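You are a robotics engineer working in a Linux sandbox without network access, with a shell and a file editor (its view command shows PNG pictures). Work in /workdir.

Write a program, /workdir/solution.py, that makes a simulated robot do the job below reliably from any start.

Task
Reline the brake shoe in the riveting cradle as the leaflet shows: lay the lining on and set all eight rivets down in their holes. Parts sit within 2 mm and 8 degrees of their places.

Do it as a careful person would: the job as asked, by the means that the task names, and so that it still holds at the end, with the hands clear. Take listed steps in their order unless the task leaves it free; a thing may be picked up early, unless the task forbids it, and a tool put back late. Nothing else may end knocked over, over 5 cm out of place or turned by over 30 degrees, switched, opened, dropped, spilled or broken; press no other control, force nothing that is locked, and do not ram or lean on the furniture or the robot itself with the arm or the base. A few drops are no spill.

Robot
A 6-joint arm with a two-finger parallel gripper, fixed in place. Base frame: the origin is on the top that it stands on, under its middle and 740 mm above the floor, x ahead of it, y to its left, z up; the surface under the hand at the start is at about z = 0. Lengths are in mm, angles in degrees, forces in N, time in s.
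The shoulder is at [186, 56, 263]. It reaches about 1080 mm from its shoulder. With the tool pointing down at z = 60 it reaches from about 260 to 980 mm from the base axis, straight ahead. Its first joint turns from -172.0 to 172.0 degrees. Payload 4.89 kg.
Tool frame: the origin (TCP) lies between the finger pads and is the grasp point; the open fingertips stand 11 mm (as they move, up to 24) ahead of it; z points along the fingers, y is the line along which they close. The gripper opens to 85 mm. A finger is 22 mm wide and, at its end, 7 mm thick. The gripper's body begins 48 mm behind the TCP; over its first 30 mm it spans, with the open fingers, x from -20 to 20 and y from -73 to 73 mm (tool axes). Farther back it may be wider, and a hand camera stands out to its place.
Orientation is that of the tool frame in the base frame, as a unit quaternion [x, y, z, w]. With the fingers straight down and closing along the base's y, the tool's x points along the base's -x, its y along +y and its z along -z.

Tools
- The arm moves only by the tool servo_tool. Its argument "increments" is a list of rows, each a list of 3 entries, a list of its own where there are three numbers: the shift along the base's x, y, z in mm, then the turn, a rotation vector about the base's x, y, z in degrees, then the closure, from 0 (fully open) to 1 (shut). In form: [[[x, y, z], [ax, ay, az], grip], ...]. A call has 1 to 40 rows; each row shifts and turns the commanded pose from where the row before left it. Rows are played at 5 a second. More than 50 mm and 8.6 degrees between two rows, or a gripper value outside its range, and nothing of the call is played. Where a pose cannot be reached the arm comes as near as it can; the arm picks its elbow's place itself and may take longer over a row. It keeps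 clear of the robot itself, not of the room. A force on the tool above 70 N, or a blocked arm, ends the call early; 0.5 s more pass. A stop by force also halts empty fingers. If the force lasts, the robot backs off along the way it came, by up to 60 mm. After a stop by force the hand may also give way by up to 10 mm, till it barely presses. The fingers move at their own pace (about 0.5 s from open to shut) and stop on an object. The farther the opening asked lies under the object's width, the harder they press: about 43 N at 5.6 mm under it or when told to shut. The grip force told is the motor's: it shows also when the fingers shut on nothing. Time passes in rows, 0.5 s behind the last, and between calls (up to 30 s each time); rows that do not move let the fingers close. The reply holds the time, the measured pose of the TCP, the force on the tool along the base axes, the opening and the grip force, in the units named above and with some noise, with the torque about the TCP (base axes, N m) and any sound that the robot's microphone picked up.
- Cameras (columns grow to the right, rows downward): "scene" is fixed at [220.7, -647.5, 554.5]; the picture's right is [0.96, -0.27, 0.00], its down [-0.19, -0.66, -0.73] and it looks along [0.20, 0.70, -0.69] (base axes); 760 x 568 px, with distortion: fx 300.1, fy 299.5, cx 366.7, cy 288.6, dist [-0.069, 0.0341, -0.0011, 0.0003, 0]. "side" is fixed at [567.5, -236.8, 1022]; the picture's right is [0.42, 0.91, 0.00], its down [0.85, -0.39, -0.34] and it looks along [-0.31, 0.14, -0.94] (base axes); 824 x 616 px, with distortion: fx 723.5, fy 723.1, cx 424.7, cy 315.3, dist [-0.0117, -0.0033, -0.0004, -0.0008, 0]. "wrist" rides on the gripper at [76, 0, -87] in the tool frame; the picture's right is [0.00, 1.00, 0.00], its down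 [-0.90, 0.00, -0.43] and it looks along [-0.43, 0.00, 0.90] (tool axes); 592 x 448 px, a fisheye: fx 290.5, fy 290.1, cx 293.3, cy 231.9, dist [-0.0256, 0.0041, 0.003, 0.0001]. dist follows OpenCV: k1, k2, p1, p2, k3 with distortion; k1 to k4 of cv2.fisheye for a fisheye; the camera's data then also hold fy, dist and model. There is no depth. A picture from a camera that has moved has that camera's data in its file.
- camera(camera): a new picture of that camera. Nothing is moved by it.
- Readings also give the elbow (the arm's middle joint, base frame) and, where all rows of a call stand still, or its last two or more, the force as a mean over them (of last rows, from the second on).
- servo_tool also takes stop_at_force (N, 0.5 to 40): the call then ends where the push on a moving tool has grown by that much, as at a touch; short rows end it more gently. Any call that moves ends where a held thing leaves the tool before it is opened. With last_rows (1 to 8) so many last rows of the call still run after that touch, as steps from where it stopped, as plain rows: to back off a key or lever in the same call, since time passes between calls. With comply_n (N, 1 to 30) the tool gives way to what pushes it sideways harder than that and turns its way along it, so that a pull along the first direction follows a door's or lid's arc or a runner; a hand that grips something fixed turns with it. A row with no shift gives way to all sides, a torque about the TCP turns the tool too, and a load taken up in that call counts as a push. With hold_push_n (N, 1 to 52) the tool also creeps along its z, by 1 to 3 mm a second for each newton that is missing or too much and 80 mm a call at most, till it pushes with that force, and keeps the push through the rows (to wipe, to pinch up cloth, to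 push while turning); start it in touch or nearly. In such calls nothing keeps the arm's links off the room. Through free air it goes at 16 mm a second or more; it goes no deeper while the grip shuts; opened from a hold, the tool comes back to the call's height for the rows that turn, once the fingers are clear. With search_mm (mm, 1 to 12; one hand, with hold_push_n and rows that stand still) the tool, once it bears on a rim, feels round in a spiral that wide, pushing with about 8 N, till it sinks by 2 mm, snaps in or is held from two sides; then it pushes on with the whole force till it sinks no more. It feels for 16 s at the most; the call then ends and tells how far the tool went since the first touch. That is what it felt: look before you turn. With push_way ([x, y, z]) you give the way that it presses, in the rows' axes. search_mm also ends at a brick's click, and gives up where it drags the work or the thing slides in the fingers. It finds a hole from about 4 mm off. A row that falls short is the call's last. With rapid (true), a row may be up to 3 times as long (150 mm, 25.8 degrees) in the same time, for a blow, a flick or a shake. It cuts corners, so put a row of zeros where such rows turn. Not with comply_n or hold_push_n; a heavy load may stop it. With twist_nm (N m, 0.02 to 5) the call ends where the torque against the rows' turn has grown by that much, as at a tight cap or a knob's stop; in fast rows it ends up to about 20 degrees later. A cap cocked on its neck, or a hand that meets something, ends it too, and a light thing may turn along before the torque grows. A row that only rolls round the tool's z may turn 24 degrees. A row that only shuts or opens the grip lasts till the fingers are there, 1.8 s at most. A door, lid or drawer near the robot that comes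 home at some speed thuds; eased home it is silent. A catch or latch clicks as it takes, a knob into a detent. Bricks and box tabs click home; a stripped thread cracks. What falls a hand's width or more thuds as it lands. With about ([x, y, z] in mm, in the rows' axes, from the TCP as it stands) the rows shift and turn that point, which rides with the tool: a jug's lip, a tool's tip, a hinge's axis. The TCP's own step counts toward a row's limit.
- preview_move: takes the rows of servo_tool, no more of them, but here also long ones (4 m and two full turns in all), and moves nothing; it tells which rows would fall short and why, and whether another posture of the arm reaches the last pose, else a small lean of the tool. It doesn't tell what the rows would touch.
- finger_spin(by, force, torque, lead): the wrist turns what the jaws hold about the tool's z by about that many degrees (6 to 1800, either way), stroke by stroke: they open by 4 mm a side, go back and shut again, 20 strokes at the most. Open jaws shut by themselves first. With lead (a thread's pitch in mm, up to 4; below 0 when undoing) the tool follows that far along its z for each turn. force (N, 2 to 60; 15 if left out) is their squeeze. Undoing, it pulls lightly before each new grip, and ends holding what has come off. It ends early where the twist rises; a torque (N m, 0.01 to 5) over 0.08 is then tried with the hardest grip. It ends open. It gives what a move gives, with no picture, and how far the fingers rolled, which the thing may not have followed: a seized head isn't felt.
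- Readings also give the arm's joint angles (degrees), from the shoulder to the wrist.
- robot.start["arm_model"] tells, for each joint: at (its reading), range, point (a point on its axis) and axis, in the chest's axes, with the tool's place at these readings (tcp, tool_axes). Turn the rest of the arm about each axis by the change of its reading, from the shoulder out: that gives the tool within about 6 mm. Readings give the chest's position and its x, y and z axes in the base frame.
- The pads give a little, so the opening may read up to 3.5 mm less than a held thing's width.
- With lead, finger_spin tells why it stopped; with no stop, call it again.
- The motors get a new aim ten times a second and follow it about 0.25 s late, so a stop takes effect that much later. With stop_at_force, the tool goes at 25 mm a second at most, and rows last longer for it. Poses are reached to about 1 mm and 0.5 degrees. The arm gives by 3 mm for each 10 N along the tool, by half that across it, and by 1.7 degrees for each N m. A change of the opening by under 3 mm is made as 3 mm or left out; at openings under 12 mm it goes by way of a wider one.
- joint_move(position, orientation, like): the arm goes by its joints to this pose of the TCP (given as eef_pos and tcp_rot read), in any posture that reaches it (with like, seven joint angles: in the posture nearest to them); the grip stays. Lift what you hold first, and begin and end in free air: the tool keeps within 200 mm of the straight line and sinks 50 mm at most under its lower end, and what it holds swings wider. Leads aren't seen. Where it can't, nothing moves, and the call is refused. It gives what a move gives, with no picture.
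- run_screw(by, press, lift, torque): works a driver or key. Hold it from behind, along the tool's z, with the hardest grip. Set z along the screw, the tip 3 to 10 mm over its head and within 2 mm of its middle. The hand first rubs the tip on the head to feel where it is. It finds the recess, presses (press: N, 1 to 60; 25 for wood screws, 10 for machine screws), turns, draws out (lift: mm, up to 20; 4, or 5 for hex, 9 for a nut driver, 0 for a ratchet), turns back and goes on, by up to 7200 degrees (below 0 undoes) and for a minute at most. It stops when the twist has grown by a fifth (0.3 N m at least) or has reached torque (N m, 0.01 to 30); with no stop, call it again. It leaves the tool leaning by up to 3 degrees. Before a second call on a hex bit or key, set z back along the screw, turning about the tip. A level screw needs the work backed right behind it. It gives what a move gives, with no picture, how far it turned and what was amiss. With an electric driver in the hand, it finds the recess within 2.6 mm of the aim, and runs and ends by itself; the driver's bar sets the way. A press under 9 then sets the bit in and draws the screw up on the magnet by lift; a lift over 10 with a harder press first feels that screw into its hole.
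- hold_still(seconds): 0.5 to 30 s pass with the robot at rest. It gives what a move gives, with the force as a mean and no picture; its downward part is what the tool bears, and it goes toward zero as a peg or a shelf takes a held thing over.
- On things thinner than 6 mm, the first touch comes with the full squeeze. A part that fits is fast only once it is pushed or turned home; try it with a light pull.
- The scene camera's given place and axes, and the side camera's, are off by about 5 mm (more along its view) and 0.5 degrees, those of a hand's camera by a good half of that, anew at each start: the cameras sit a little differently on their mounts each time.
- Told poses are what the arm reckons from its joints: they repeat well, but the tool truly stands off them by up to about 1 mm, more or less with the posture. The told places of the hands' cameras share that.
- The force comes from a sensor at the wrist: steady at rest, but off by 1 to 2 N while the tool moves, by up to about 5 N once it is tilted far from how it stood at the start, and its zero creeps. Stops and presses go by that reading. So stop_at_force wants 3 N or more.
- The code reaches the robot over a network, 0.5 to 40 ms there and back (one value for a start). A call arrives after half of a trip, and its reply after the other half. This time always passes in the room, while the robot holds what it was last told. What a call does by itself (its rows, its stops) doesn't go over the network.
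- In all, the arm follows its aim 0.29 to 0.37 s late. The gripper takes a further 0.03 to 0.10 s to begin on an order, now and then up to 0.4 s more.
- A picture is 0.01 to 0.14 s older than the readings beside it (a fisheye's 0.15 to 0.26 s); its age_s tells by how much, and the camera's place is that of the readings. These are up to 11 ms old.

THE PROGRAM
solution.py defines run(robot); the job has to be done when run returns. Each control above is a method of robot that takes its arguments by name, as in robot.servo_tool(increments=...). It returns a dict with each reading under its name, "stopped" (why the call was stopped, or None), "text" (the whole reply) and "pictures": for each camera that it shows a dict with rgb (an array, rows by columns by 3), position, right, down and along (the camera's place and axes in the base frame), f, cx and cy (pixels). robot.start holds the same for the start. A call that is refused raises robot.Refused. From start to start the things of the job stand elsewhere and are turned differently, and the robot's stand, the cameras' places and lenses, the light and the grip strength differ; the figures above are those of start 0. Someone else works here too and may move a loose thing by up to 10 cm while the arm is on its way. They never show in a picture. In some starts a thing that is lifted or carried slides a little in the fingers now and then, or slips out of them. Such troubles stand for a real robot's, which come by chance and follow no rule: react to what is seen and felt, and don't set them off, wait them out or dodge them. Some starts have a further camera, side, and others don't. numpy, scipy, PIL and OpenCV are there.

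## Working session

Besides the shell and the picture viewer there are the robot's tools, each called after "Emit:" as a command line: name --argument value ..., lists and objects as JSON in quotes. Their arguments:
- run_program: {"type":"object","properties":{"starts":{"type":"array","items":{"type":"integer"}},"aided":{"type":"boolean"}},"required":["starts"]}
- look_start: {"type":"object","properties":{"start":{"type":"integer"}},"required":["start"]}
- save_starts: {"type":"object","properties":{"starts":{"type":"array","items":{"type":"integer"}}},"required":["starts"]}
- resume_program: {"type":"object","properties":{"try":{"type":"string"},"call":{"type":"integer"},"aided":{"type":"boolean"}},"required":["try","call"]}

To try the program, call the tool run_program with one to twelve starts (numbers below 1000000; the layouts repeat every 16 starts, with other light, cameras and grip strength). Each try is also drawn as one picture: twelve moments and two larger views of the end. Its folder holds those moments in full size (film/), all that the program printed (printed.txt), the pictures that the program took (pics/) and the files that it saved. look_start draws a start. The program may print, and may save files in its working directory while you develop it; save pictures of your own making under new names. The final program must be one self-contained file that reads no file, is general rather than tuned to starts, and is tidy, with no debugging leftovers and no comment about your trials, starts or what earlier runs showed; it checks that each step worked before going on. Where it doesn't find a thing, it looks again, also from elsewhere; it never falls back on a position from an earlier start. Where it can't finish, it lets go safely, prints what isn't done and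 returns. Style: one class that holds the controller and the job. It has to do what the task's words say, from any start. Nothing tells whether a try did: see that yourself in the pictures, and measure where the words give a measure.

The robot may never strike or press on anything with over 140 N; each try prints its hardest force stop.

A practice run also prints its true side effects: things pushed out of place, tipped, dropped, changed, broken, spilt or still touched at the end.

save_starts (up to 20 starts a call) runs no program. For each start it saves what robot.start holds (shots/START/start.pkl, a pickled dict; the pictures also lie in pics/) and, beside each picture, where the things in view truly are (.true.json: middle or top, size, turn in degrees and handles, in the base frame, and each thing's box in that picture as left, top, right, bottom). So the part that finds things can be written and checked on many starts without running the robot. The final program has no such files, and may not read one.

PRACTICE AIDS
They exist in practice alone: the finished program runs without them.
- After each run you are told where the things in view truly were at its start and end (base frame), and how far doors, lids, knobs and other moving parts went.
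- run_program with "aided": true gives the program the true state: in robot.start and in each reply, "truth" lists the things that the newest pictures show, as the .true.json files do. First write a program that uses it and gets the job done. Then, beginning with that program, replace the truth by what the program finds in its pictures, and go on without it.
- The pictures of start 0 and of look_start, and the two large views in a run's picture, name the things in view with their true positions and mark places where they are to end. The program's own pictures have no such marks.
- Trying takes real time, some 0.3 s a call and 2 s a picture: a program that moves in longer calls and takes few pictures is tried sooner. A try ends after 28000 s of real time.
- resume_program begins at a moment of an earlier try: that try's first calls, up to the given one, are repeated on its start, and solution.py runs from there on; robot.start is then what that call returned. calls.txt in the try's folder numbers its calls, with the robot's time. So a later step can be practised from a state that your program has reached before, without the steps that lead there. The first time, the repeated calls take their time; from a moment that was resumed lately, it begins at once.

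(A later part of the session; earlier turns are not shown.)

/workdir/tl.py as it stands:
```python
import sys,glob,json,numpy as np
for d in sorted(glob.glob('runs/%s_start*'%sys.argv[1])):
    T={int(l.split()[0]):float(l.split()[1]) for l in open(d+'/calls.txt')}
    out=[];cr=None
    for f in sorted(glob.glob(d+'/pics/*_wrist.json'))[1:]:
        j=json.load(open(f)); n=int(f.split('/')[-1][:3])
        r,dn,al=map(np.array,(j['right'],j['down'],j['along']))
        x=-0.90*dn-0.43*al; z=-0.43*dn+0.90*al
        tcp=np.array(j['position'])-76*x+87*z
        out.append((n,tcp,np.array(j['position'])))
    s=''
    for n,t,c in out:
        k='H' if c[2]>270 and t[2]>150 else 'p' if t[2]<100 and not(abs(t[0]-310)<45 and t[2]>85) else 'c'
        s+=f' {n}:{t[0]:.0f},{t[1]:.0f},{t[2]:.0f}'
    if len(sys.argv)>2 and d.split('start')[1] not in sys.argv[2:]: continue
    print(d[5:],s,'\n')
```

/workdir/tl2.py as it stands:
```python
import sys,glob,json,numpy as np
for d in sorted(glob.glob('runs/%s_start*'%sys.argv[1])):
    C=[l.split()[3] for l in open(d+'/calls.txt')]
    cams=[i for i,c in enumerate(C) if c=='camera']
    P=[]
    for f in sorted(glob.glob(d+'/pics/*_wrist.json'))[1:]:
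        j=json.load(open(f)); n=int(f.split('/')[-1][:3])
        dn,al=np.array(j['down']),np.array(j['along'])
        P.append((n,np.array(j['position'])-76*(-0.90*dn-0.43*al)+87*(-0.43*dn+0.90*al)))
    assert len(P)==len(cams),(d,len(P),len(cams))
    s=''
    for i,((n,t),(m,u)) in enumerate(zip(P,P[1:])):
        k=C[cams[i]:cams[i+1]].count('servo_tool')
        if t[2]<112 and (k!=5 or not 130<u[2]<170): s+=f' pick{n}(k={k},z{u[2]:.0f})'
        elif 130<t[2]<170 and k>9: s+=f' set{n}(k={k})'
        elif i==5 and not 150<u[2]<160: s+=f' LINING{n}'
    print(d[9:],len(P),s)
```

Emit:
run_program --starts '[128,129,130,131,132,133,134,135,136,137,138,139]'

```text
start 128: the program ran to its end; ended at 403 s after 239 calls; force stops 0; side effects: none; picture: runs/052_start128/film.png
truly, at the start (base frame, mm): new brake lining middle [286.0, 213.0, 32.0], turned -98.0 degrees; brass rivet middle [225.0, -30.0, 10.0], turned -107.0 degrees; brass rivet middle [396.0, -188.0, 10.0], turned 53.0 degrees; brass rivet middle [281.0, -229.0, 22.0], turned -98.0 degrees; brass rivet middle [348.0, -305.0, 22.0], turned -90.0 degrees; brass rivet middle [167.0, -301.0, 10.0], turned -59.0 degrees; brass rivet middle [348.0, -351.0, 22.0], turned -90.0 degrees; brass rivet middle [251.0, -377.0, 22.0], turned -80.0 degrees; brass rivet middle [427.0, -420.0, 22.0], turned 135.0 degrees; rivet board middle [343.0, -328.0, 10.0], turned -90.0 degrees; relining leaflet middle [571.0, -56.0, 133.0], turned -92.0 degrees; riveting cradle middle [310.0, -75.0, 49.0], turned -90.0 degrees
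truly, at the end (base frame, mm): new brake lining middle [309.0, -75.0, 89.0], turned -90.0 degrees; brass rivet middle [325.0, -50.0, 92.0], turned -47.0 degrees; brass rivet middle [294.0, -101.0, 92.0], turned 32.0 degrees; brass rivet middle [294.0, -50.0, 92.0], turned -67.0 degrees; brass rivet middle [325.0, -101.0, 92.0], turned -90.0 degrees; brass rivet middle [325.0, -1.0, 76.0], turned 10.0 degrees; brass rivet middle [294.0, -149.0, 76.0], turned -53.0 degrees; brass rivet middle [294.0, -1.0, 76.0], turned -102.0 degrees; brass rivet middle [325.0, -149.0, 76.0], turned 150.0 degrees; riveting cradle middle [310.0, -75.0, 49.0], turned -90.0 degrees; rivet board middle [343.0, -328.0, 10.0], turned -90.0 degrees; relining leaflet middle [571.0, -56.0, 133.0], turned -92.0 degrees; lining board middle [306.0, 210.0, 6.0], turned -98.0 degrees

start 129: the program ran to its end; ended at 1188 s after 1350 calls; force stops 0; side effects: none; picture: runs/052_start129/film.png
truly, at the start (base frame, mm): new brake lining middle [305.0, 244.0, 32.0], turned -83.0 degrees; brass rivet middle [225.0, -244.0, 22.0], turned -47.0 degrees; brass rivet middle [419.0, 35.0, 10.0], turned -69.0 degrees; brass rivet middle [260.0, -400.0, 22.0], turned -161.0 degrees; brass rivet middle [330.0, -275.0, 22.0], turned -81.0 degrees; brass rivet middle [209.0, -93.0, 10.0], turned 3.0 degrees; brass rivet middle [337.0, -320.0, 22.0], turned -81.0 degrees; brass rivet middle [185.0, -226.0, 10.0], turned 51.0 degrees; brass rivet middle [375.0, -288.0, 22.0], turned -79.0 degrees; relining leaflet middle [569.0, -15.0, 133.0], turned -93.0 degrees; riveting cradle middle [310.0, -25.0, 49.0], turned -90.0 degrees; rivet board middle [329.0, -298.0, 10.0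], turned -81.0 degrees
truly, at the end (base frame, mm): new brake lining middle [311.0, -25.0, 89.0], turned -90.0 degrees; brass rivet middle [294.0, 1.0, 92.0], turned -11.0 degrees; brass rivet middle [326.0, 1.0, 92.0], turned -79.0 degrees; brass rivet middle [326.0, 49.0, 76.0], turned -78.0 degrees; brass rivet middle [326.0, -51.0, 92.0], turned -56.0 degrees; brass rivet middle [294.0, -51.0, 92.0], turned 57.0 degrees; brass rivet middle [294.0, 49.0, 76.0], turned 31.0 degrees; brass rivet middle [326.0, -99.0, 76.0], turned 126.0 degrees; brass rivet middle [294.0, -99.0, 76.0], turned -53.0 degrees; riveting cradle middle [310.0, -25.0, 49.0], turned -90.0 degrees; relining leaflet middle [569.0, -15.0, 133.0], turned -93.0 degrees; rivet board middle [329.0, -298.0, 10.0], turned -81.0 degrees; lining board middle [325.0, 246.0, 6.0], turned -83.0 degrees

start 130: the program ran to its end; ended at 332 s after 205 calls; force stops 0; side effects: none; picture: runs/052_start130/film.png
truly, at the start (base frame, mm): new brake lining middle [302.0, 198.0, 32.0], turned -88.0 degrees; brass rivet middle [212.0, -173.0, 10.0], turned -43.0 degrees; brass rivet middle [419.0, -26.0, 10.0], turned -26.0 degrees; brass rivet middle [169.0, -348.0, 10.0], turned -131.0 degrees; brass rivet middle [328.0, -327.0, 22.0], turned -86.0 degrees; brass rivet middle [258.0, -469.0, 10.0], turned -105.0 degrees; brass rivet middle [332.0, -373.0, 22.0], turned -86.0 degrees; brass rivet middle [238.0, -395.0, 22.0], turned 20.0 degrees; brass rivet middle [393.0, -188.0, 10.0], turned -117.0 degrees; rivet board middle [325.0, -351.0, 10.0], turned -86.0 degrees
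truly, at the end (base frame, mm): new brake lining middle [310.0, -75.0, 89.0], turned -90.0 degrees; brass rivet middle [326.0, -101.0, 92.0], turned -40.0 degrees; brass rivet middle [326.0, -50.0, 92.0], turned -24.0 degrees; brass rivet middle [326.0, -1.0, 76.0], turned -29.0 degrees; brass rivet middle [294.0, -1.0, 76.0], turned 53.0 degrees; brass rivet middle [294.0, -50.0, 92.0], turned -49.0 degrees; brass rivet middle [294.0, -149.0, 76.0], turned -68.0 degrees; brass rivet middle [326.0, -149.0, 76.0], turned 104.0 degrees; brass rivet middle [294.0, -101.0, 92.0], turned -148.0 degrees; riveting cradle middle [310.0, -75.0, 49.0], turned -90.0 degrees; relining leaflet middle [560.0, -48.0, 133.0], turned -90.0 degrees; rivet board middle [325.0, -351.0, 10.0], turned -86.0 degrees; lining board middle [322.0, 198.0, 6.0], turned -88.0 degrees

start 131: the program ran to its end; ended at 325 s after 208 calls; force stops 0; side effects: none; picture: runs/052_start131/film.png
truly, at the start (base frame, mm): new brake lining middle [293.0, 307.0, 32.0], turned -98.0 degrees; brass rivet middle [256.0, -127.0, 6.0], turned 170.0 degrees; brass rivet middle [392.0, 155.0, 10.0], turned -168.0 degrees; brass rivet middle [224.0, -53.0, 10.0], turned 32.0 degrees; brass rivet middle [332.0, -217.0, 22.0], turned -90.0 degrees; brass rivet middle [168.0, -317.0, 10.0], turned 104.0 degrees; brass rivet middle [332.0, -263.0, 22.0], turned -90.0 degrees; brass rivet middle [252.0, -345.0, 10.0], turned -135.0 degrees; brass rivet middle [409.0, -174.0, 22.0], turned 101.0 degrees; relining leaflet middle [552.0, 62.0, 133.0], turned -89.0 degrees; riveting cradle middle [310.0, 25.0, 49.0], turned -90.0 degrees; rivet board middle [327.0, -240.0, 10.0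], turned -90.0 degrees
truly, at the end (base frame, mm): new brake lining middle [310.0, 25.0, 89.0], turned -90.0 degrees; brass rivet middle [294.0, 99.0, 76.0], turned -171.0 degrees; brass rivet middle [326.0, 51.0, 92.0], turned 163.0 degrees; brass rivet middle [295.0, 0.0, 92.0], turned 93.0 degrees; brass rivet middle [326.0, 99.0, 76.0], turned -31.0 degrees; brass rivet middle [326.0, -49.0, 76.0], turned 102.0 degrees; brass rivet middle [294.0, -49.0, 76.0], turned -81.0 degrees; brass rivet middle [295.0, 51.0, 92.0], turned -138.0 degrees; brass rivet middle [326.0, 0.0, 92.0], turned 103.0 degrees; riveting cradle middle [310.0, 25.0, 49.0], turned -90.0 degrees; relining leaflet middle [552.0, 62.0, 133.0], turned -89.0 degrees; rivet board middle [327.0, -240.0, 10.0], turned -90.0 degrees; lining board middle [312.0, 304.0, 6.0], turned -98.0 degrees

start 132: the program ran to its end; ended at 396 s after 258 calls; force stops 0; side effects: none; picture: runs/052_start132/film.png
truly, at the start (base frame, mm): new brake lining middle [288.0, 291.0, 32.0], turned -91.0 degrees; brass rivet middle [263.0, -330.0, 22.0], turned 175.0 degrees; brass rivet middle [399.0, -258.0, 22.0], turned 79.0 degrees; brass rivet middle [183.0, -297.0, 10.0], turned 118.0 degrees; brass rivet middle [342.0, -212.0, 22.0], turned -93.0 degrees; brass rivet middle [190.0, -222.0, 10.0], turned -162.0 degrees; brass rivet middle [340.0, -258.0, 22.0], turned -93.0 degrees; brass rivet middle [292.0, -378.0, 10.0], turned -53.0 degrees; brass rivet middle [414.0, -350.0, 6.0], turned 8.0 degrees; rivet board middle [336.0, -235.0, 10.0], turned -93.0 degrees
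truly, at the end (base frame, mm): new brake lining middle [310.0, 25.0, 89.0], turned -90.0 degrees; brass rivet middle [325.0, -49.0, 76.0], turned -77.0 degrees; brass rivet middle [294.0, 99.0, 76.0], turned -127.0 degrees; brass rivet middle [294.0, -49.0, 76.0], turned 170.0 degrees; brass rivet middle [325.0, 51.0, 92.0], turned -55.0 degrees; brass rivet middle [294.0, -1.0, 92.0], turned -126.0 degrees; brass rivet middle [326.0, -1.0, 92.0], turned -99.0 degrees; brass rivet middle [294.0, 51.0, 92.0], turned 79.0 degrees; brass rivet middle [326.0, 99.0, 76.0], turned -127.0 degrees; riveting cradle middle [310.0, 25.0, 49.0], turned -90.0 degrees; relining leaflet middle [562.0, 49.0, 133.0], turned -88.0 degrees; rivet board middle [336.0, -235.0, 10.0], turned -93.0 degrees; lining board middle [307.0, 290.0, 6.0], turned -91.0 degrees

start 133: the program ran to its end; ended at 456 s after 266 calls; force stops 0; side effects: none; picture: runs/052_start133/film.png
truly, at the start (base frame, mm): new brake lining middle [294.0, 209.0, 32.0], turned -91.0 degrees; brass rivet middle [212.0, -205.0, 10.0], turned -178.0 degrees; brass rivet middle [403.0, -9.0, 10.0], turned 104.0 degrees; brass rivet middle [238.0, -446.0, 6.0], turned 68.0 degrees; brass rivet middle [320.0, -312.0, 22.0], turned -90.0 degrees; brass rivet middle [286.0, -293.0, 22.0], turned 132.0 degrees; brass rivet middle [320.0, -358.0, 22.0], turned -90.0 degrees; brass rivet middle [179.0, -419.0, 10.0], turned 23.0 degrees; brass rivet middle [347.0, -442.0, 10.0], turned 125.0 degrees; relining leaflet middle [575.0, -107.0, 133.0], turned -91.0 degrees; riveting cradle middle [310.0, -75.0, 49.0], turned -90.0 degrees
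truly, at the end (base frame, mm): new brake lining middle [309.0, -75.0, 89.0], turned -90.0 degrees; brass rivet middle [294.0, -100.0, 92.0], turned 169.0 degrees; brass rivet middle [326.0, -49.0, 92.0], turned 101.0 degrees; brass rivet middle [294.0, -149.0, 76.0], turned 31.0 degrees; brass rivet middle [294.0, -1.0, 76.0], turned -51.0 degrees; brass rivet middle [326.0, -101.0, 92.0], turned 128.0 degrees; brass rivet middle [326.0, -1.0, 76.0], turned -10.0 degrees; brass rivet middle [325.0, -149.0, 76.0], turned -175.0 degrees; brass rivet middle [294.0, -49.0, 92.0], turned 124.0 degrees; riveting cradle middle [310.0, -75.0, 49.0], turned -90.0 degrees; rivet board middle [315.0, -335.0, 10.0], turned -90.0 degrees; relining leaflet middle [575.0, -107.0, 133.0], turned -91.0 degrees; lining board middle [314.0, 209.0, 6.0], turned -91.0 degrees

start 134: the program ran to its end; ended at 487 s after 295 calls; force stops 0; side effects: none; picture: runs/052_start134/film.png
truly, at the start (base frame, mm): new brake lining middle [299.0, 197.0, 32.0], turned -90.0 degrees; brass rivet middle [224.0, -109.0, 10.0], turned 146.0 degrees; brass rivet middle [406.0, -443.0, 10.0], turned -170.0 degrees; brass rivet middle [210.0, -212.0, 10.0], turned 100.0 degrees; brass rivet middle [320.0, -312.0, 22.0], turned -90.0 degrees; brass rivet middle [304.0, -230.0, 10.0], turned -151.0 degrees; brass rivet middle [320.0, -358.0, 22.0], turned -90.0 degrees; brass rivet middle [303.0, -430.0, 22.0], turned -108.0 degrees; brass rivet middle [404.0, -158.0, 10.0], turned 147.0 degrees; relining leaflet middle [570.0, -42.0, 133.0], turned -93.0 degrees
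truly, at the end (base frame, mm): new brake lining middle [309.0, -75.0, 89.0], turned -90.0 degrees; brass rivet middle [325.0, -49.0, 92.0], turned 147.0 degrees; brass rivet middle [294.0, -149.0, 76.0], turned -127.0 degrees; brass rivet middle [325.0, -100.0, 92.0], turned 103.0 degrees; brass rivet middle [294.0, -1.0, 76.0], turned -37.0 degrees; brass rivet middle [294.0, -100.0, 92.0], turned -145.0 degrees; brass rivet middle [325.0, -1.0, 76.0], turned -32.0 degrees; brass rivet middle [294.0, -49.0, 92.0], turned -51.0 degrees; brass rivet middle [326.0, -149.0, 76.0], turned -149.0 degrees; riveting cradle middle [310.0, -75.0, 49.0], turned -90.0 degrees; rivet board middle [315.0, -335.0, 10.0], turned -90.0 degrees; relining leaflet middle [570.0, -42.0, 133.0], turned -93.0 degrees; lining board middle [319.0, 197.0, 6.0], turned -90.0 degrees

start 135: the program ran to its end; ended at 465 s after 300 calls; force stops 0; side effects: none; picture: runs/052_start135/film.png
truly, at the start (base frame, mm): new brake lining middle [295.0, 285.0, 32.0], turned -90.0 degrees; brass rivet middle [272.0, -127.0, 10.0], turned 100.0 degrees; brass rivet middle [400.0, -289.0, 22.0], turned 125.0 degrees; brass rivet middle [225.0, -319.0, 22.0], turned 106.0 degrees; brass rivet middle [320.0, -212.0, 22.0], turned -90.0 degrees; brass rivet middle [192.0, -290.0, 10.0], turned 15.0 degrees; brass rivet middle [320.0, -258.0, 22.0], turned -90.0 degrees; brass rivet middle [217.0, -216.0, 22.0], turned -145.0 degrees; brass rivet middle [394.0, -18.0, 10.0], turned 151.0 degrees; rivet board middle [315.0, -235.0, 10.0], turned -90.0 degrees
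truly, at the end (base frame, mm): new brake lining middle [309.0, 25.0, 89.0], turned -90.0 degrees; brass rivet middle [294.0, -1.0, 92.0], turned 102.0 degrees; brass rivet middle [294.0, -49.0, 76.0], turned 127.0 degrees; brass rivet middle [294.0, 50.0, 92.0], turned 100.0 degrees; brass rivet middle [294.0, 99.0, 77.0], turned -53.0 degrees; brass rivet middle [326.0, -49.0, 76.0], turned 10.0 degrees; brass rivet middle [326.0, 0.0, 92.0], turned -55.0 degrees; brass rivet middle [326.0, 99.0, 77.0], turned -102.0 degrees; brass rivet middle [326.0, 50.0, 92.0], turned 153.0 degrees; riveting cradle middle [310.0, 25.0, 49.0], turned -90.0 degrees; relining leaflet middle [557.0, 12.0, 133.0], turned -84.0 degrees; rivet board middle [315.0, -235.0, 10.0], turned -90.0 degrees; lining board middle [315.0, 285.0, 6.0], turned -90.0 degrees; new pad board middle [220.0, -230.0, -163.0], turned -90.0 degrees

start 136: the program ran to its end; ended at 370 s after 221 calls; force stops 0; side effects: none; picture: runs/052_start136/film.png
truly, at the start (base frame, mm): new brake lining middle [300.0, 189.0, 32.0], turned -95.0 degrees; brass rivet middle [202.0, -404.0, 6.0], turned -90.0 degrees; brass rivet middle [341.0, -240.0, 22.0], turned 78.0 degrees; brass rivet middle [239.0, -457.0, 10.0], turned -71.0 degrees; brass rivet middle [320.0, -312.0, 22.0], turned -90.0 degrees; brass rivet middle [192.0, -454.0, 10.0], turned -143.0 degrees; brass rivet middle [320.0, -358.0, 22.0], turned -90.0 degrees; brass rivet middle [299.0, -466.0, 10.0], turned 95.0 degrees; brass rivet middle [391.0, -229.0, 10.0], turned 128.0 degrees; relining leaflet middle [563.0, -41.0, 133.0], turned -93.0 degrees; riveting cradle middle [310.0, -75.0, 49.0],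 turned -90.0 degrees; rivet board middle [315.0, -335.0, 10.0], turned -90.0 degrees
truly, at the end (base frame, mm): new brake lining middle [310.0, -75.0, 89.0], turned -90.0 degrees; brass rivet middle [294.0, -1.0, 76.0], turned 170.0 degrees; brass rivet middle [326.0, -100.0, 92.0], turned 79.0 degrees; brass rivet middle [326.0, -49.0, 92.0], turned -33.0 degrees; brass rivet middle [294.0, -149.0, 77.0], turned -106.0 degrees; brass rivet middle [295.0, -100.0, 92.0], turned -148.0 degrees; brass rivet middle [326.0, -149.0, 77.0], turned -88.0 degrees; brass rivet middle [294.0, -49.0, 92.0], turned 96.0 degrees; brass rivet middle [326.0, -1.0, 76.0], turned 157.0 degrees; riveting cradle middle [310.0, -75.0, 49.0], turned -90.0 degrees; rivet board middle [315.0, -335.0, 10.0], turned -90.0 degrees; relining leaflet middle [563.0, -41.0, 133.0], turned -93.0 degrees; lining board middle [320.0, 187.0, 6.0], turned -95.0 degrees

start 137: the program ran to its end; ended at 345 s after 218 calls; force stops 0; side effects: none; picture: runs/052_start137/film.png
truly, at the start (base frame, mm): new brake lining middle [291.0, 202.0, 32.0], turned -90.0 degrees; brass rivet middle [205.0, -390.0, 6.0], turned 109.0 degrees; brass rivet middle [379.0, -256.0, 22.0], turned 47.0 degrees; brass rivet middle [296.0, -412.0, 22.0], turned 161.0 degrees; brass rivet middle [314.0, -319.0, 22.0], turned -81.0 degrees; brass rivet middle [215.0, -199.0, 10.0], turned 29.0 degrees; brass rivet middle [321.0, -364.0, 22.0], turned -81.0 degrees; brass rivet middle [211.0, -89.0, 10.0], turned -59.0 degrees; brass rivet middle [402.0, -333.0, 22.0], turned -132.0 degrees; relining leaflet middle [556.0, -38.0, 133.0], turned -93.0 degrees; rivet board middle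 [312.0, -342.0, 10.0], turned -81.0 degrees
truly, at the end (base frame, mm): new brake lining middle [310.0, -74.0, 89.0], turned -90.0 degrees; brass rivet middle [326.0, -149.0, 77.0], turned -170.0 degrees; brass rivet middle [326.0, -100.0, 92.0], turned 55.0 degrees; brass rivet middle [294.0, -49.0, 92.0], turned -147.0 degrees; brass rivet middle [294.0, -1.0, 76.0], turned -11.0 degrees; brass rivet middle [294.0, -100.0, 92.0], turned 29.0 degrees; brass rivet middle [295.0, -149.0, 77.0], turned -31.0 degrees; brass rivet middle [326.0, -49.0, 92.0], turned -11.0 degrees; brass rivet middle [326.0, -1.0, 76.0], turned -79.0 degrees; riveting cradle middle [310.0, -75.0, 49.0], turned -90.0 degrees; relining leaflet middle [556.0, -38.0, 133.0], turned -93.0 degrees; rivet board middle [312.0, -342.0, 10.0], turned -81.0 degrees; lining board middle [311.0, 202.0, 6.0], turned -90.0 degrees

start 138: the program ran to its end; ended at 365 s after 232 calls; force stops 0; side effects: none; picture: runs/052_start138/film.png
truly, at the start (base frame, mm): new brake lining middle [299.0, 195.0, 32.0], turned -99.0 degrees; brass rivet middle [304.0, -232.0, 10.0], turned -24.0 degrees; brass rivet middle [412.0, -146.0, 10.0], turned -179.0 degrees; brass rivet middle [202.0, -478.0, 10.0], turned 174.0 degrees; brass rivet middle [340.0, -317.0, 22.0], turned -87.0 degrees; brass rivet middle [180.0, -394.0, 10.0], turned -39.0 degrees; brass rivet middle [342.0, -363.0, 22.0], turned -87.0 degrees; brass rivet middle [232.0, -179.0, 10.0], turned -124.0 degrees; brass rivet middle [373.0, -444.0, 10.0], turned -180.0 degrees; rivet board middle [336.0, -340.0, 10.0], turned -87.0 degrees; relining leaflet middle [572.0, -101.0, 133.0], turned -90.0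 degrees; riveting cradle middle [310.0, -75.0, 49.0], turned -90.0 degrees
truly, at the end (base frame, mm): new brake lining middle [310.0, -75.0, 89.0], turned -90.0 degrees; brass rivet middle [326.0, -101.0, 92.0], turned -11.0 degrees; brass rivet middle [294.0, -100.0, 92.0], turned 144.0 degrees; brass rivet middle [326.0, -149.0, 76.0], turned 170.0 degrees; brass rivet middle [294.0, -1.0, 77.0], turned -52.0 degrees; brass rivet middle [294.0, -149.0, 76.0], turned 24.0 degrees; brass rivet middle [326.0, -1.0, 77.0], turned -127.0 degrees; brass rivet middle [326.0, -49.0, 92.0], turned -79.0 degrees; brass rivet middle [294.0, -49.0, 92.0], turned -176.0 degrees; riveting cradle middle [310.0, -75.0, 49.0], turned -90.0 degrees; relining leaflet middle [572.0, -101.0, 133.0], turned -90.0 degrees; rivet board middle [337.0, -340.0, 10.0], turned -87.0 degrees; lining board middle [319.0, 192.0, 6.0], turned -99.0 degrees

start 139: the program ran to its end; ended at 345 s after 219 calls; force stops 0; side effects: none; picture: runs/052_start139/film.png
truly, at the start (base frame, mm): new brake lining middle [53.0, 356.0, 32.0], turned -45.0 degrees; brass rivet middle [195.0, 109.0, 10.0], turned 122.0 degrees; brass rivet middle [576.0, -66.0, 10.0], turned 143.0 degrees; brass rivet middle [532.0, -102.0, 22.0], turned -16.0 degrees; brass rivet middle [474.0, 14.0, 22.0], turned -41.0 degrees; brass rivet middle [433.0, -72.0, 22.0], turned -133.0 degrees; brass rivet middle [508.0, -16.0, 22.0], turned -41.0 degrees; brass rivet middle [460.0, -124.0, 10.0], turned -52.0 degrees; brass rivet middle [505.0, 111.0, 22.0], turned -52.0 degrees; relining leaflet middle [435.0, 384.0, 133.0], turned -45.0 degrees; riveting cradle middle [272.0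, 166.0, 49.0], turned -45.0 degrees; lining board middle [67.0, 371.0, 6.0], turned -45.0 degrees
truly, at the end (base frame, mm): new brake lining middle [273.0, 167.0, 89.0], turned -45.0 degrees; brass rivet middle [266.0, 196.0, 92.0], turned -168.0 degrees; brass rivet middle [336.0, 126.0, 77.0], turned -125.0 degrees; brass rivet middle [243.0, 174.0, 92.0], turned -11.0 degrees; brass rivet middle [302.0, 160.0, 92.0], turned -30.0 degrees; brass rivet middle [209.0, 208.0, 76.0], turned -8.0 degrees; brass rivet middle [231.0, 230.0, 76.0], turned 76.0 degrees; brass rivet middle [314.0, 103.0, 77.0], turned -8.0 degrees; brass rivet middle [279.0, 137.0, 92.0], turned -79.0 degrees; riveting cradle middle [272.0, 166.0, 49.0], turned -45.0 degrees; relining leaflet middle [435.0, 384.0, 133.0], turned -45.0 degrees; rivet board middle [488.0, -4.0, 10.0], turned -41.0 degrees; lining board middle [67.0, 370.0, 6.0], turned -45.0 degrees
```

```bash
cd /workdir && cat runs/052_start*/printed.txt | head; python3 tl2.py 052; python3 tl.py 052 129 | cut -c1-4000; awk '{print $4}' runs/052_start129/calls.txt | sort | uniq -c; awk '{printf "%s:%s:%s ", $1,$2,substr($4,1,1)}' runs/052_start129/calls.txt | cut -c1-9000
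```

```text
start128 52  pick82(k=6,z131) pick172(k=5,z80)
start129 140  pick83(k=1,z132) pick97(k=1,z131) pick124(k=4,z118) pick128(k=1,z95) pick128(k=3,z131) pick129(k=1,z79) pick130(k=3,z132) pick131(k=1,z136) set135(k=87) pick136(k=1,z132) pick138(k=1,z137) pick146(k=1,z160) pick172(k=1,z132) pick184(k=1,z132) pick191(k=1,z158) pick207(k=3,z131) pick220(k=1,z137) pick248(k=1,z137) pick282(k=1,z137) set306(k=17)
start130 42  set177(k=16)
start131 47  pick154(k=1,z120) pick160(k=7,z136)
start132 57  pick155(k=6,z131) set202(k=19)
start133 60  pick231(k=6,z131)
start134 66  LINING26 pick145(k=6,z200) pick272(k=5,z82) pick279(k=5,z125) pick296(k=6,z125)
start135 64  LINING25 set184(k=17) pick302(k=6,z121)
start136 48  pick161(k=6,z138) set207(k=14)
start137 46  set196(k=14)
start138 50  set177(k=19)
start139 44  set162(k=16)
052_start129  4:399,0,380 8:374,-303,332 11:374,-32,331 15:374,218,331 19:358,-29,210 26:305,243,138 36:308,-26,156 46:311,-34,208 49:284,-49,208 53:293,261,210 60:387,122,210 63:292,2,210 66:388,-118,210 70:293,-228,210 73:388,-329,209 77:293,-428,210 83:258,-401,107 87:264,-421,132 90:273,-368,122 93:185,-397,131 97:224,-244,107 100:193,-203,131 104:207,-260,132 107:258,-242,123 111:228,-243,107 114:204,250,132 115:211,280,132 115:218,270,131 115:375,228,132 116:403,249,132 116:362,284,122 116:237,356,132 116:175,408,132 117:245,436,122 117:356,408,132 117:398,447,122 118:417,356,131 118:397,296,210 118:267,157,210 119:398,36,210 119:267,-83,210 119:397,-193,210 119:295,13,159 120:267,-293,209 120:398,-393,209 120:247,331,209 120:437,192,209 121:283,88,209 121:437,-48,210 121:248,-158,209 122:438,-258,210 122:247,-359,210 122:152,-266,144 123:149,-240,123 124:124,-217,141 124:112,-265,60 125:79,-325,118 125:127,-276,131 125:297,13,162 126:118,-286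,122 126:116,-195,147 127:122,-181,140 128:95,-259,131 128:221,-215,131 128:220,-202,105 128:418,35,95 129:250,-207,131 129:120,-259,70 130:309,276,79 130:303,290,132 131:284,257,122 131:264,349,132 131:302,291,95 132:327,-108,136 134:367,-307,277 134:372,-28,277 135:372,222,277 135:324,-106,137 136:309,200,83 136:288,208,132 136:327,13,159 137:316,229,132 137:329,173,123 137:307,-85,206 138:306,-75,198 138:320,-83,206 138:313,204,95 139:330,-106,137 140:331,-110,140 140:311,-34,207 140:283,-48,208 142:327,13,163 146:214,-91,95 154:294,-60,160 159:296,-62,165 162:300,-85,194 169:293,-60,164 172:187,-224,95 181:180,-250,132 184:199,-201,107 188:238,-218,132 191:333,-274,107 199:326,-59,158 204:327,-63,162 207:372,-289,107 211:391,-308,131 214:337,-290,122 217:389,-273,131 220:338,-319,107 228:295,81,137 233:294,81,142 237:161,-222,144 241:115,-216,141 244:106,-239,141 248:260,-400,107 255:327,81,137 269:329,84,138 273:318,80,184 279:326,84,142 282:374,-287,108 290:295,-127,137 295:295,-131,139 298:184,-237,133 306:117,-215,143 316:93,-283,133 329:122,-228,148 332:126,-277,132 335:117,-287,123 346:94,-258,67 354:182,-236,132 360:115,-214,142 373:57,-252,120 376:214,-241,132 379:272,-208,132 382:206,-246,123 385:172,-210,148 396:115,-218,143 408:57,-255,119 421:142,-264,144 427:67,-222,142 

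    140 camera
    829 preview_move
    381 servo_tool
1:1.3:s 2:1.4:p 3:3.7:s 4:3.7:c 5:4.1:p 6:7.2:s 7:7.3:c 8:7.5:p 9:10.4:s 10:10.4:c 11:10.6:p 12:13.4:s 13:13.4:c 14:16.6:p 15:19.5:s 16:19.5:c 17:28.5:s 18:30.5:s 19:30.7:p 20:35.3:s 21:35.4:c 22:37.6:s 23:40.1:s 24:41.7:s 25:44.0:s 26:44.1:p 27:45.6:s 28:47.9:s 29:47.9:c 30:49.5:s 31:51.5:s 32:55.4:s 33:57.1:s 34:59.0:s 35:59.1:p 36:61.2:s 37:61.2:c 38:61.4:p 39:64.9:s 40:64.9:c 41:65.4:p 42:72.0:s 43:72.1:c 44:81.0:s 45:82.5:s 46:82.6:p 47:87.9:s 48:87.9:c 49:88.1:p 50:90.4:s 51:90.4:c 52:90.6:p 53:92.7:s 54:92.7:c 55:92.9:p 56:94.8:s 57:94.9:c 58:95.1:p 59:96.9:s 60:97.0:c 61:97.2:p 62:99.0:s 63:99.1:c 64:112.8:s 65:113.8:s 66:114.0:p 67:116.2:s 68:116.3:c 69:117.0:p 70:119.3:s 71:119.3:c 72:119.8:p 73:122.1:s 74:122.1:c 75:122.6:p 76:124.3:s 77:124.3:c 78:128.4:p 79:130.5:s 80:130.5:c 81:131.3:p 82:133.4:s 83:133.4:c 84:133.8:p 85:136.7:s 86:136.7:c 87:137.0:p 88:139.3:s 89:139.3:c 90:143.8:p 91:145.8:s 92:145.9:c 93:147.8:s 94:149.5:s 95:151.2:s 96:153.4:s 97:153.7:p 98:157.2:s 99:157.2:c 100:158.8:s 101:160.8:s 102:162.7:s 103:164.4:s 104:164.4:c 105:165.7:p 106:167.9:s 107:168.0:c 108:169.9:s 109:171.8:s 110:173.4:s 111:175.7:s 112:176.0:p 113:178.4:s 114:178.5:c 115:180.1:s 116:182.1:s 117:183.8:s 118:185.5:s 119:185.5:c 120:186.7:p 121:192.8:s 122:192.8:c 123:194.8:s 124:196.4:s 125:198.1:s 126:200.4:s 127:200.7:p 128:204.3:s 129:204.4:c 130:205.9:s 131:207.8:s 132:209.5:s 133:211.4:s 134:211.4:c 135:211.8:p 136:214.2:s 137:214.3:c 138:214.4:p 139:215.9:s 140:219.0:s 141:220.8:s 142:222.5:s 143:222.6:c 144:223.6:p 145:226.1:s 146:226.1:c 147:228.1:s 148:229.7:s 149:231.4:s 150:233.1:s 151:234.8:s 152:235.4:p 153:237.1:s 154:237.1:c 155:237.5:p 156:239.2:s 157:239.2:c 158:239.5:p 159:244.0:s 160:244.0:c 161:249.0:p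 162:250.9:s 163:250.9:c 164:252.8:s 165:254.5:s 166:256.2:s 167:258.5:s 168:258.6:p 169:261.1:s 170:261.2:c 171:262.7:s 172:264.8:s 173:266.5:s 174:268.2:s 175:268.2:c 176:269.2:p 177:271.7:s 178:271.7:c 179:272.3:p 180:274.6:s 181:274.6:c 182:275.0:p 183:277.3:s 184:277.3:c 185:277.6:p 186:279.9:s 187:280.0:c 188:281.3:p 189:282.8:s 190:282.8:c 191:284.7:s 192:286.4:s 193:288.1:s 194:290.3:s 195:290.6:p 196:295.9:s 197:295.9:c 198:297.4:s 199:299.5:s 200:301.2:s 201:302.9:s 202:302.9:c 203:303.4:p 204:307.4:s 205:307.5:c 206:307.6:p 207:307.7:p 208:314.0:s 209:314.0:c 210:314.2:p 211:317.1:s 212:317.1:c 213:320.6:p 214:323.0:s 215:323.1:c 216:325.0:s 217:326.7:s 218:328.3:s 219:330.6:s 220:330.8:p 221:336.1:s 222:336.1:c 223:337.7:s 224:339.9:s 225:341.1:s 226:342.4:s 227:343.7:s 228:345.5:s 229:346.8:s 230:348.0:s 231:349.2:s 232:350.9:s 233:352.6:s 234:354.3:s 235:354.3:c 236:354.6:p 237:356.7:s 238:356.7:c 239:356.9:p 240:358.9:s 241:361.8:s 242:363.7:s 243:365.4:s 244:365.4:c 245:366.4:p 246:372.1:s 247:372.1:c 248:374.0:s 249:375.9:s 250:377.6:s 251:379.9:s 252:380.0:p 253:383.3:s 254:383.4:c 255:384.9:s 256:387.0:s 257:388.7:s 258:390.6:s 259:390.6:c 260:391.0:p 261:393.1:s 262:393.1:c 263:393.3:p 264:393.4:p 265:393.5:p 266:393.6:p 267:393.6:p 268:398.7:s 269:398.8:c 270:399.0:p 271:399.1:p 272:399.2:p 273:408.1:s 274:409.3:s 275:409.4:p 276:409.5:p 277:409.6:p 278:411.9:s 279:411.9:c 280:420.0:p 281:420.2:p 282:420.3:p 283:420.5:p 284:420.6:p 285:420.8:p 286:420.9:p 287:422.6:s 288:422.9:p 289:423.0:p 290:425.9:s 291:425.9:c 292:426.1:p 293:431.8:s 294:431.9:c 295:432.0:p 296:436.5:s 297:436.6:c 298:448.2:p 299:448.4:p 300:448.5:p 301:448.6:p 302:448.7:p 303:457.5:s 304:459.0:s 305:459.2:p 306:464.7:s 307:464.7:c 308:466.6:s 309:468.3:s 310:470.0:s 311:473.9:p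 312:480.0:p 313:483.3:s 314:483.3:c 315:483.5:p 316:483.6:p 317:483.7:p 318:483.8:p 319:488.9:s 320:488.9:c 321:489.1:p 322:489.2:p 323:498.1:s 324:499.4:s 325:499.5:p 326:499.6:p 327:499.7:p 328:499.8:p 329:499.9:p 330:499.9:p 331:502.6:s 332:502.7:c 333:504.9:p 334:506.9:s 335:507.0:c 336:507.3:p 337:511.2:s 338:511.2:c 339:511.5:p 340:513.4:s 341:513.4:c 342:519.4:p 343:520.9:s 344:520.9:c 345:521.1:p 346:521.2:p 347:521.3:p 348:521.4:p 349:521.5:p 350:530.3:s 351:532.2:s 352:532.3:p 353:534.4:s 354:534.4:c 355:534.6:p 356:534.7:p 357:543.5:s 358:544.8:s 359:544.9:p 360:545.0:p 361:545.0:p 362:545.1:p 363:545.2:p 364:545.3:p 365:548.0:s 366:548.0:c 367:557.5:p 368:557.6:p 369:557.8:p 370:558.0:p 371:558.1:p 372:558.3:p 373:558.5:p 374:560.1:s 375:560.5:p 376:560.6:p 377:562.3:s 378:562.3:c 379:562.5:p 380:562.6:p 381:562.7:p 382:562.8:p 383:565.5:s 384:565.5:c 385:565.7:p 386:565.8:p 387:566.5:p 388:567.7:s 389:570.7:p 390:570.8:p 391:570.9:p 392:571.0:p 393:571.2:p 394:571.3:p 395:572.3:s 396:572.7:p 397:572.8:p 398:572.9:p 399:573.0:p 400:573.1:p 401:573.2:p 402:574.2:s 403:574.6:p 404:574.7:p 405:574.8:p 406:574.9:p 407:575.0:p 408:575.1:p 409:576.1:s 410:576.3:p 411:576.4:p 412:577.4:s 413:577.6:p 414:577.7:p 415:578.7:s 416:578.9:p 417:579.8:s 418:580.0:p 419:581.0:s 420:581.1:p 421:582.1:s 422:582.3:p 423:583.3:s 424:583.5:p 425:583.6:p 426:583.7:p 427:583.8:p 428:583.9:p 429:584.0:p 430:584.1:p 431:584.2:p 432:584.3:p 433:584.4:p 434:584.5:p 435:584.6:p 436:584.7:p 437:584.8:p 438:585.4:p 439:585.6:p 440:585.7:p 441:585.8:p 442:586.0:p 443:586.1:p 444:586.2:p 445:586.4:p 446:586.5:p 447:586.7:p 448:586.8:p 449:586.9:p 450:587.1:p 451:588.1:s 452:588.6:p 453:588.8:p 454:588.9:p 455:589.1:p 456:589.2:p 457:589.3:p 458:589.5:p 459:589.6:p 460:589.7:p 461:589.9:p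 462:590.0:p 463:590.1:p 464:590.3:p 465:591.3:s 466:591.8:p 467:591.9:p 468:592.0:p 469:592.2:p 470:592.3:p 471:592.4:p 472:592.5:p 473:592.6:p 474:592.8:p 475:592.9:p 476:593.0:p 477:593.1:p 478:593.2:p 479:594.2:s 480:594.7:p 481:594.8:p 482:595.0:p 483:595.1:p 484:595.2:p 485:595.3:p 486:596.4:s 487:596.9:p 488:597.0:p 489:597.1:p 490:597.2:p 491:597.3:p 492:597.5:p 493:598.5:s 494:599.0:p 495:599.1:p 496:599.3:p 497:599.4:p 498:599.5:p 499:599.6:p 500:600.7:s 501:601.2:p 502:601.3:p 503:601.4:p 504:601.5:p 505:601.7:p 506:601.8:p 507:601.9:p 508:602.0:p 509:603.0:s 510:603.6:p 511:603.7:p 512:603.8:p 513:603.9:p 514:604.0:p 515:604.2:p 516:604.3:p 517:604.4:p 518:605.5:s 519:606.0:p 520:606.1:p 521:606.2:p 522:606.3:p 523:606.4:p 524:606.6:p 525:606.7:p 526:606.8:p 527:607.8:s 528:608.3:p 529:608.5:p 530:608.6:p 531:608.7:p 532:608.9:p 533:609.0:p 534:609.1:p 535:609.2:p 536:609.4:p 537:609.5:p 538:610.5:s 539:611.0:p 540:611.2:p 541:611.3:p 542:611.4:p 543:611.5:p 544:611.6:p 545:611.8:p 546:611.9:p 547:612.0:p 548:612.2:p 549:613.2:s 550:613.8:p 551:613.9:p 552:614.0:p 553:614.2:p 554:614.3:p 555:614.4:p 556:614.6:p 557:614.7:p 558:614.8:p 559:615.0:p 560:616.0:s 561:616.5:p 562:616.7:p 563:616.8:p 564:616.9:p 565:617.0:p 566:617.2:p 567:617.3:p 568:617.4:p 569:617.6:p 570:617.7:p 571:617.8:p 572:618.0:p 573:618.1:p 574:618.2:p 575:618.8:p 576:618.9:p 577:619.0:p 578:619.1:p 579:619.3:p 580:619.4:p 581:619.5:p 582:619.6:p 583:619.8:p 584:619.9:p 585:620.0:p 586:620.2:p 587:620.3:p 588:620.4:p 589:621.0:p 590:621.1:p 591:621.3:p 592:621.4:p 593:621.5:p 594:621.7:p 595:621.8:p 596:621.9:p 597:622.1:p 598:622.2:p 599:622.3:p 600:622.5:p 601:622.6:p 602:622.7:p 603:623.2:p 604:623.4:p 605:623.5:p 606:623.7:p 607:623.8:p 608:624.0:p 609:624.1:p 610:624.2:p 611:624.4:p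 612:624.5:p 613:624.7:p 614:624.8:p 615:624.9:p 616:625.1:p 617:625.6:p 618:625.8:p 619:625.9:p 620:626.0:p 621:626.1:p 622:626.3:p 623:626.4:p 624:626.5:p 625:626.7:p 626:626.8:p 627:627.0:p 628:627.1:p 629:627.2:p 630:627.3:p 631:627.9:p 632:628.0:p 633:628.2:p 634:628.3:p 635:628.5:p 636:628.6:p 637:628.7:p 638:628.8:p 639:628.9:p 640:629.1:p 641:629.2:p 642:629.3:p 643:629.4:p 644:629.5:p 645:630.0:p 646:630.1:p 647:631.1:s 648:631.5:p 649:631.6:p 650:632.6:s 651:633.0:p 652:633.2:p 653:634.2:s 654:634.5:p 655:634.6:p 656:634.8:p 657:634.9:p 658:635.0:p 659:635.1:p 660:635.2:p 661:635.3:p 662:635.4:p 663:635.6:p 664:635.7:p 665:636.7:s 666:637.1:p 667:637.2:p 668:637.3:p 669:637.4:p 670:637.5:p 671:637.6:p 672:637.8:p 673:637.9:p 674:638.0:p 675:638.1:p 676:638.2:p 677:639.3:s 678:639.8:p 679:639.9:p 680:640.0:p 681:640.1:p 682:640.3:p 683:640.4:p 684:640.5:p 685:640.6:p 686:640.8:p 687:640.9:p 688:641.0:p 689:642.0:s 690:643.4:s 691:644.8:s 692:646.2:s 693:646.6:p 694:646.8:p 695:646.9:p 696:647.0:p 697:647.2:p 698:647.3:p 699:648.3:s 700:648.8:p 701:648.9:p 702:649.1:p 703:649.2:p 704:649.4:p 705:649.5:p 706:650.5:s 707:651.0:p 708:651.1:p 709:651.3:p 710:651.4:p 711:651.5:p 712:651.7:p 713:652.7:s 714:653.2:p 715:653.3:p 716:653.5:p 717:654.5:s 718:655.0:p 719:655.2:p 720:655.3:p 721:656.4:s 722:656.9:p 723:657.0:p 724:657.2:p 725:658.2:s 726:658.7:p 727:658.9:p 728:659.0:p 729:659.1:p 730:659.3:p 731:659.4:p 732:659.6:p 733:659.8:p 734:659.9:p 735:661.0:s 736:661.5:p 737:661.7:p 738:661.8:p 739:662.0:p 740:662.1:p 741:662.2:p 742:662.4:p 743:662.6:p 744:662.8:p 745:663.8:s 746:664.3:p 747:664.4:p 748:664.6:p 749:664.7:p 750:664.8:p 751:665.0:p 752:665.2:p 753:665.4:p 754:665.5:p 755:666.5:s 756:667.0:p 757:667.2:p 758:667.3:p 759:668.4:s 760:668.9:p 761:669.0:p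 762:669.2:p 763:670.2:s 764:670.8:p 765:671.0:p
```

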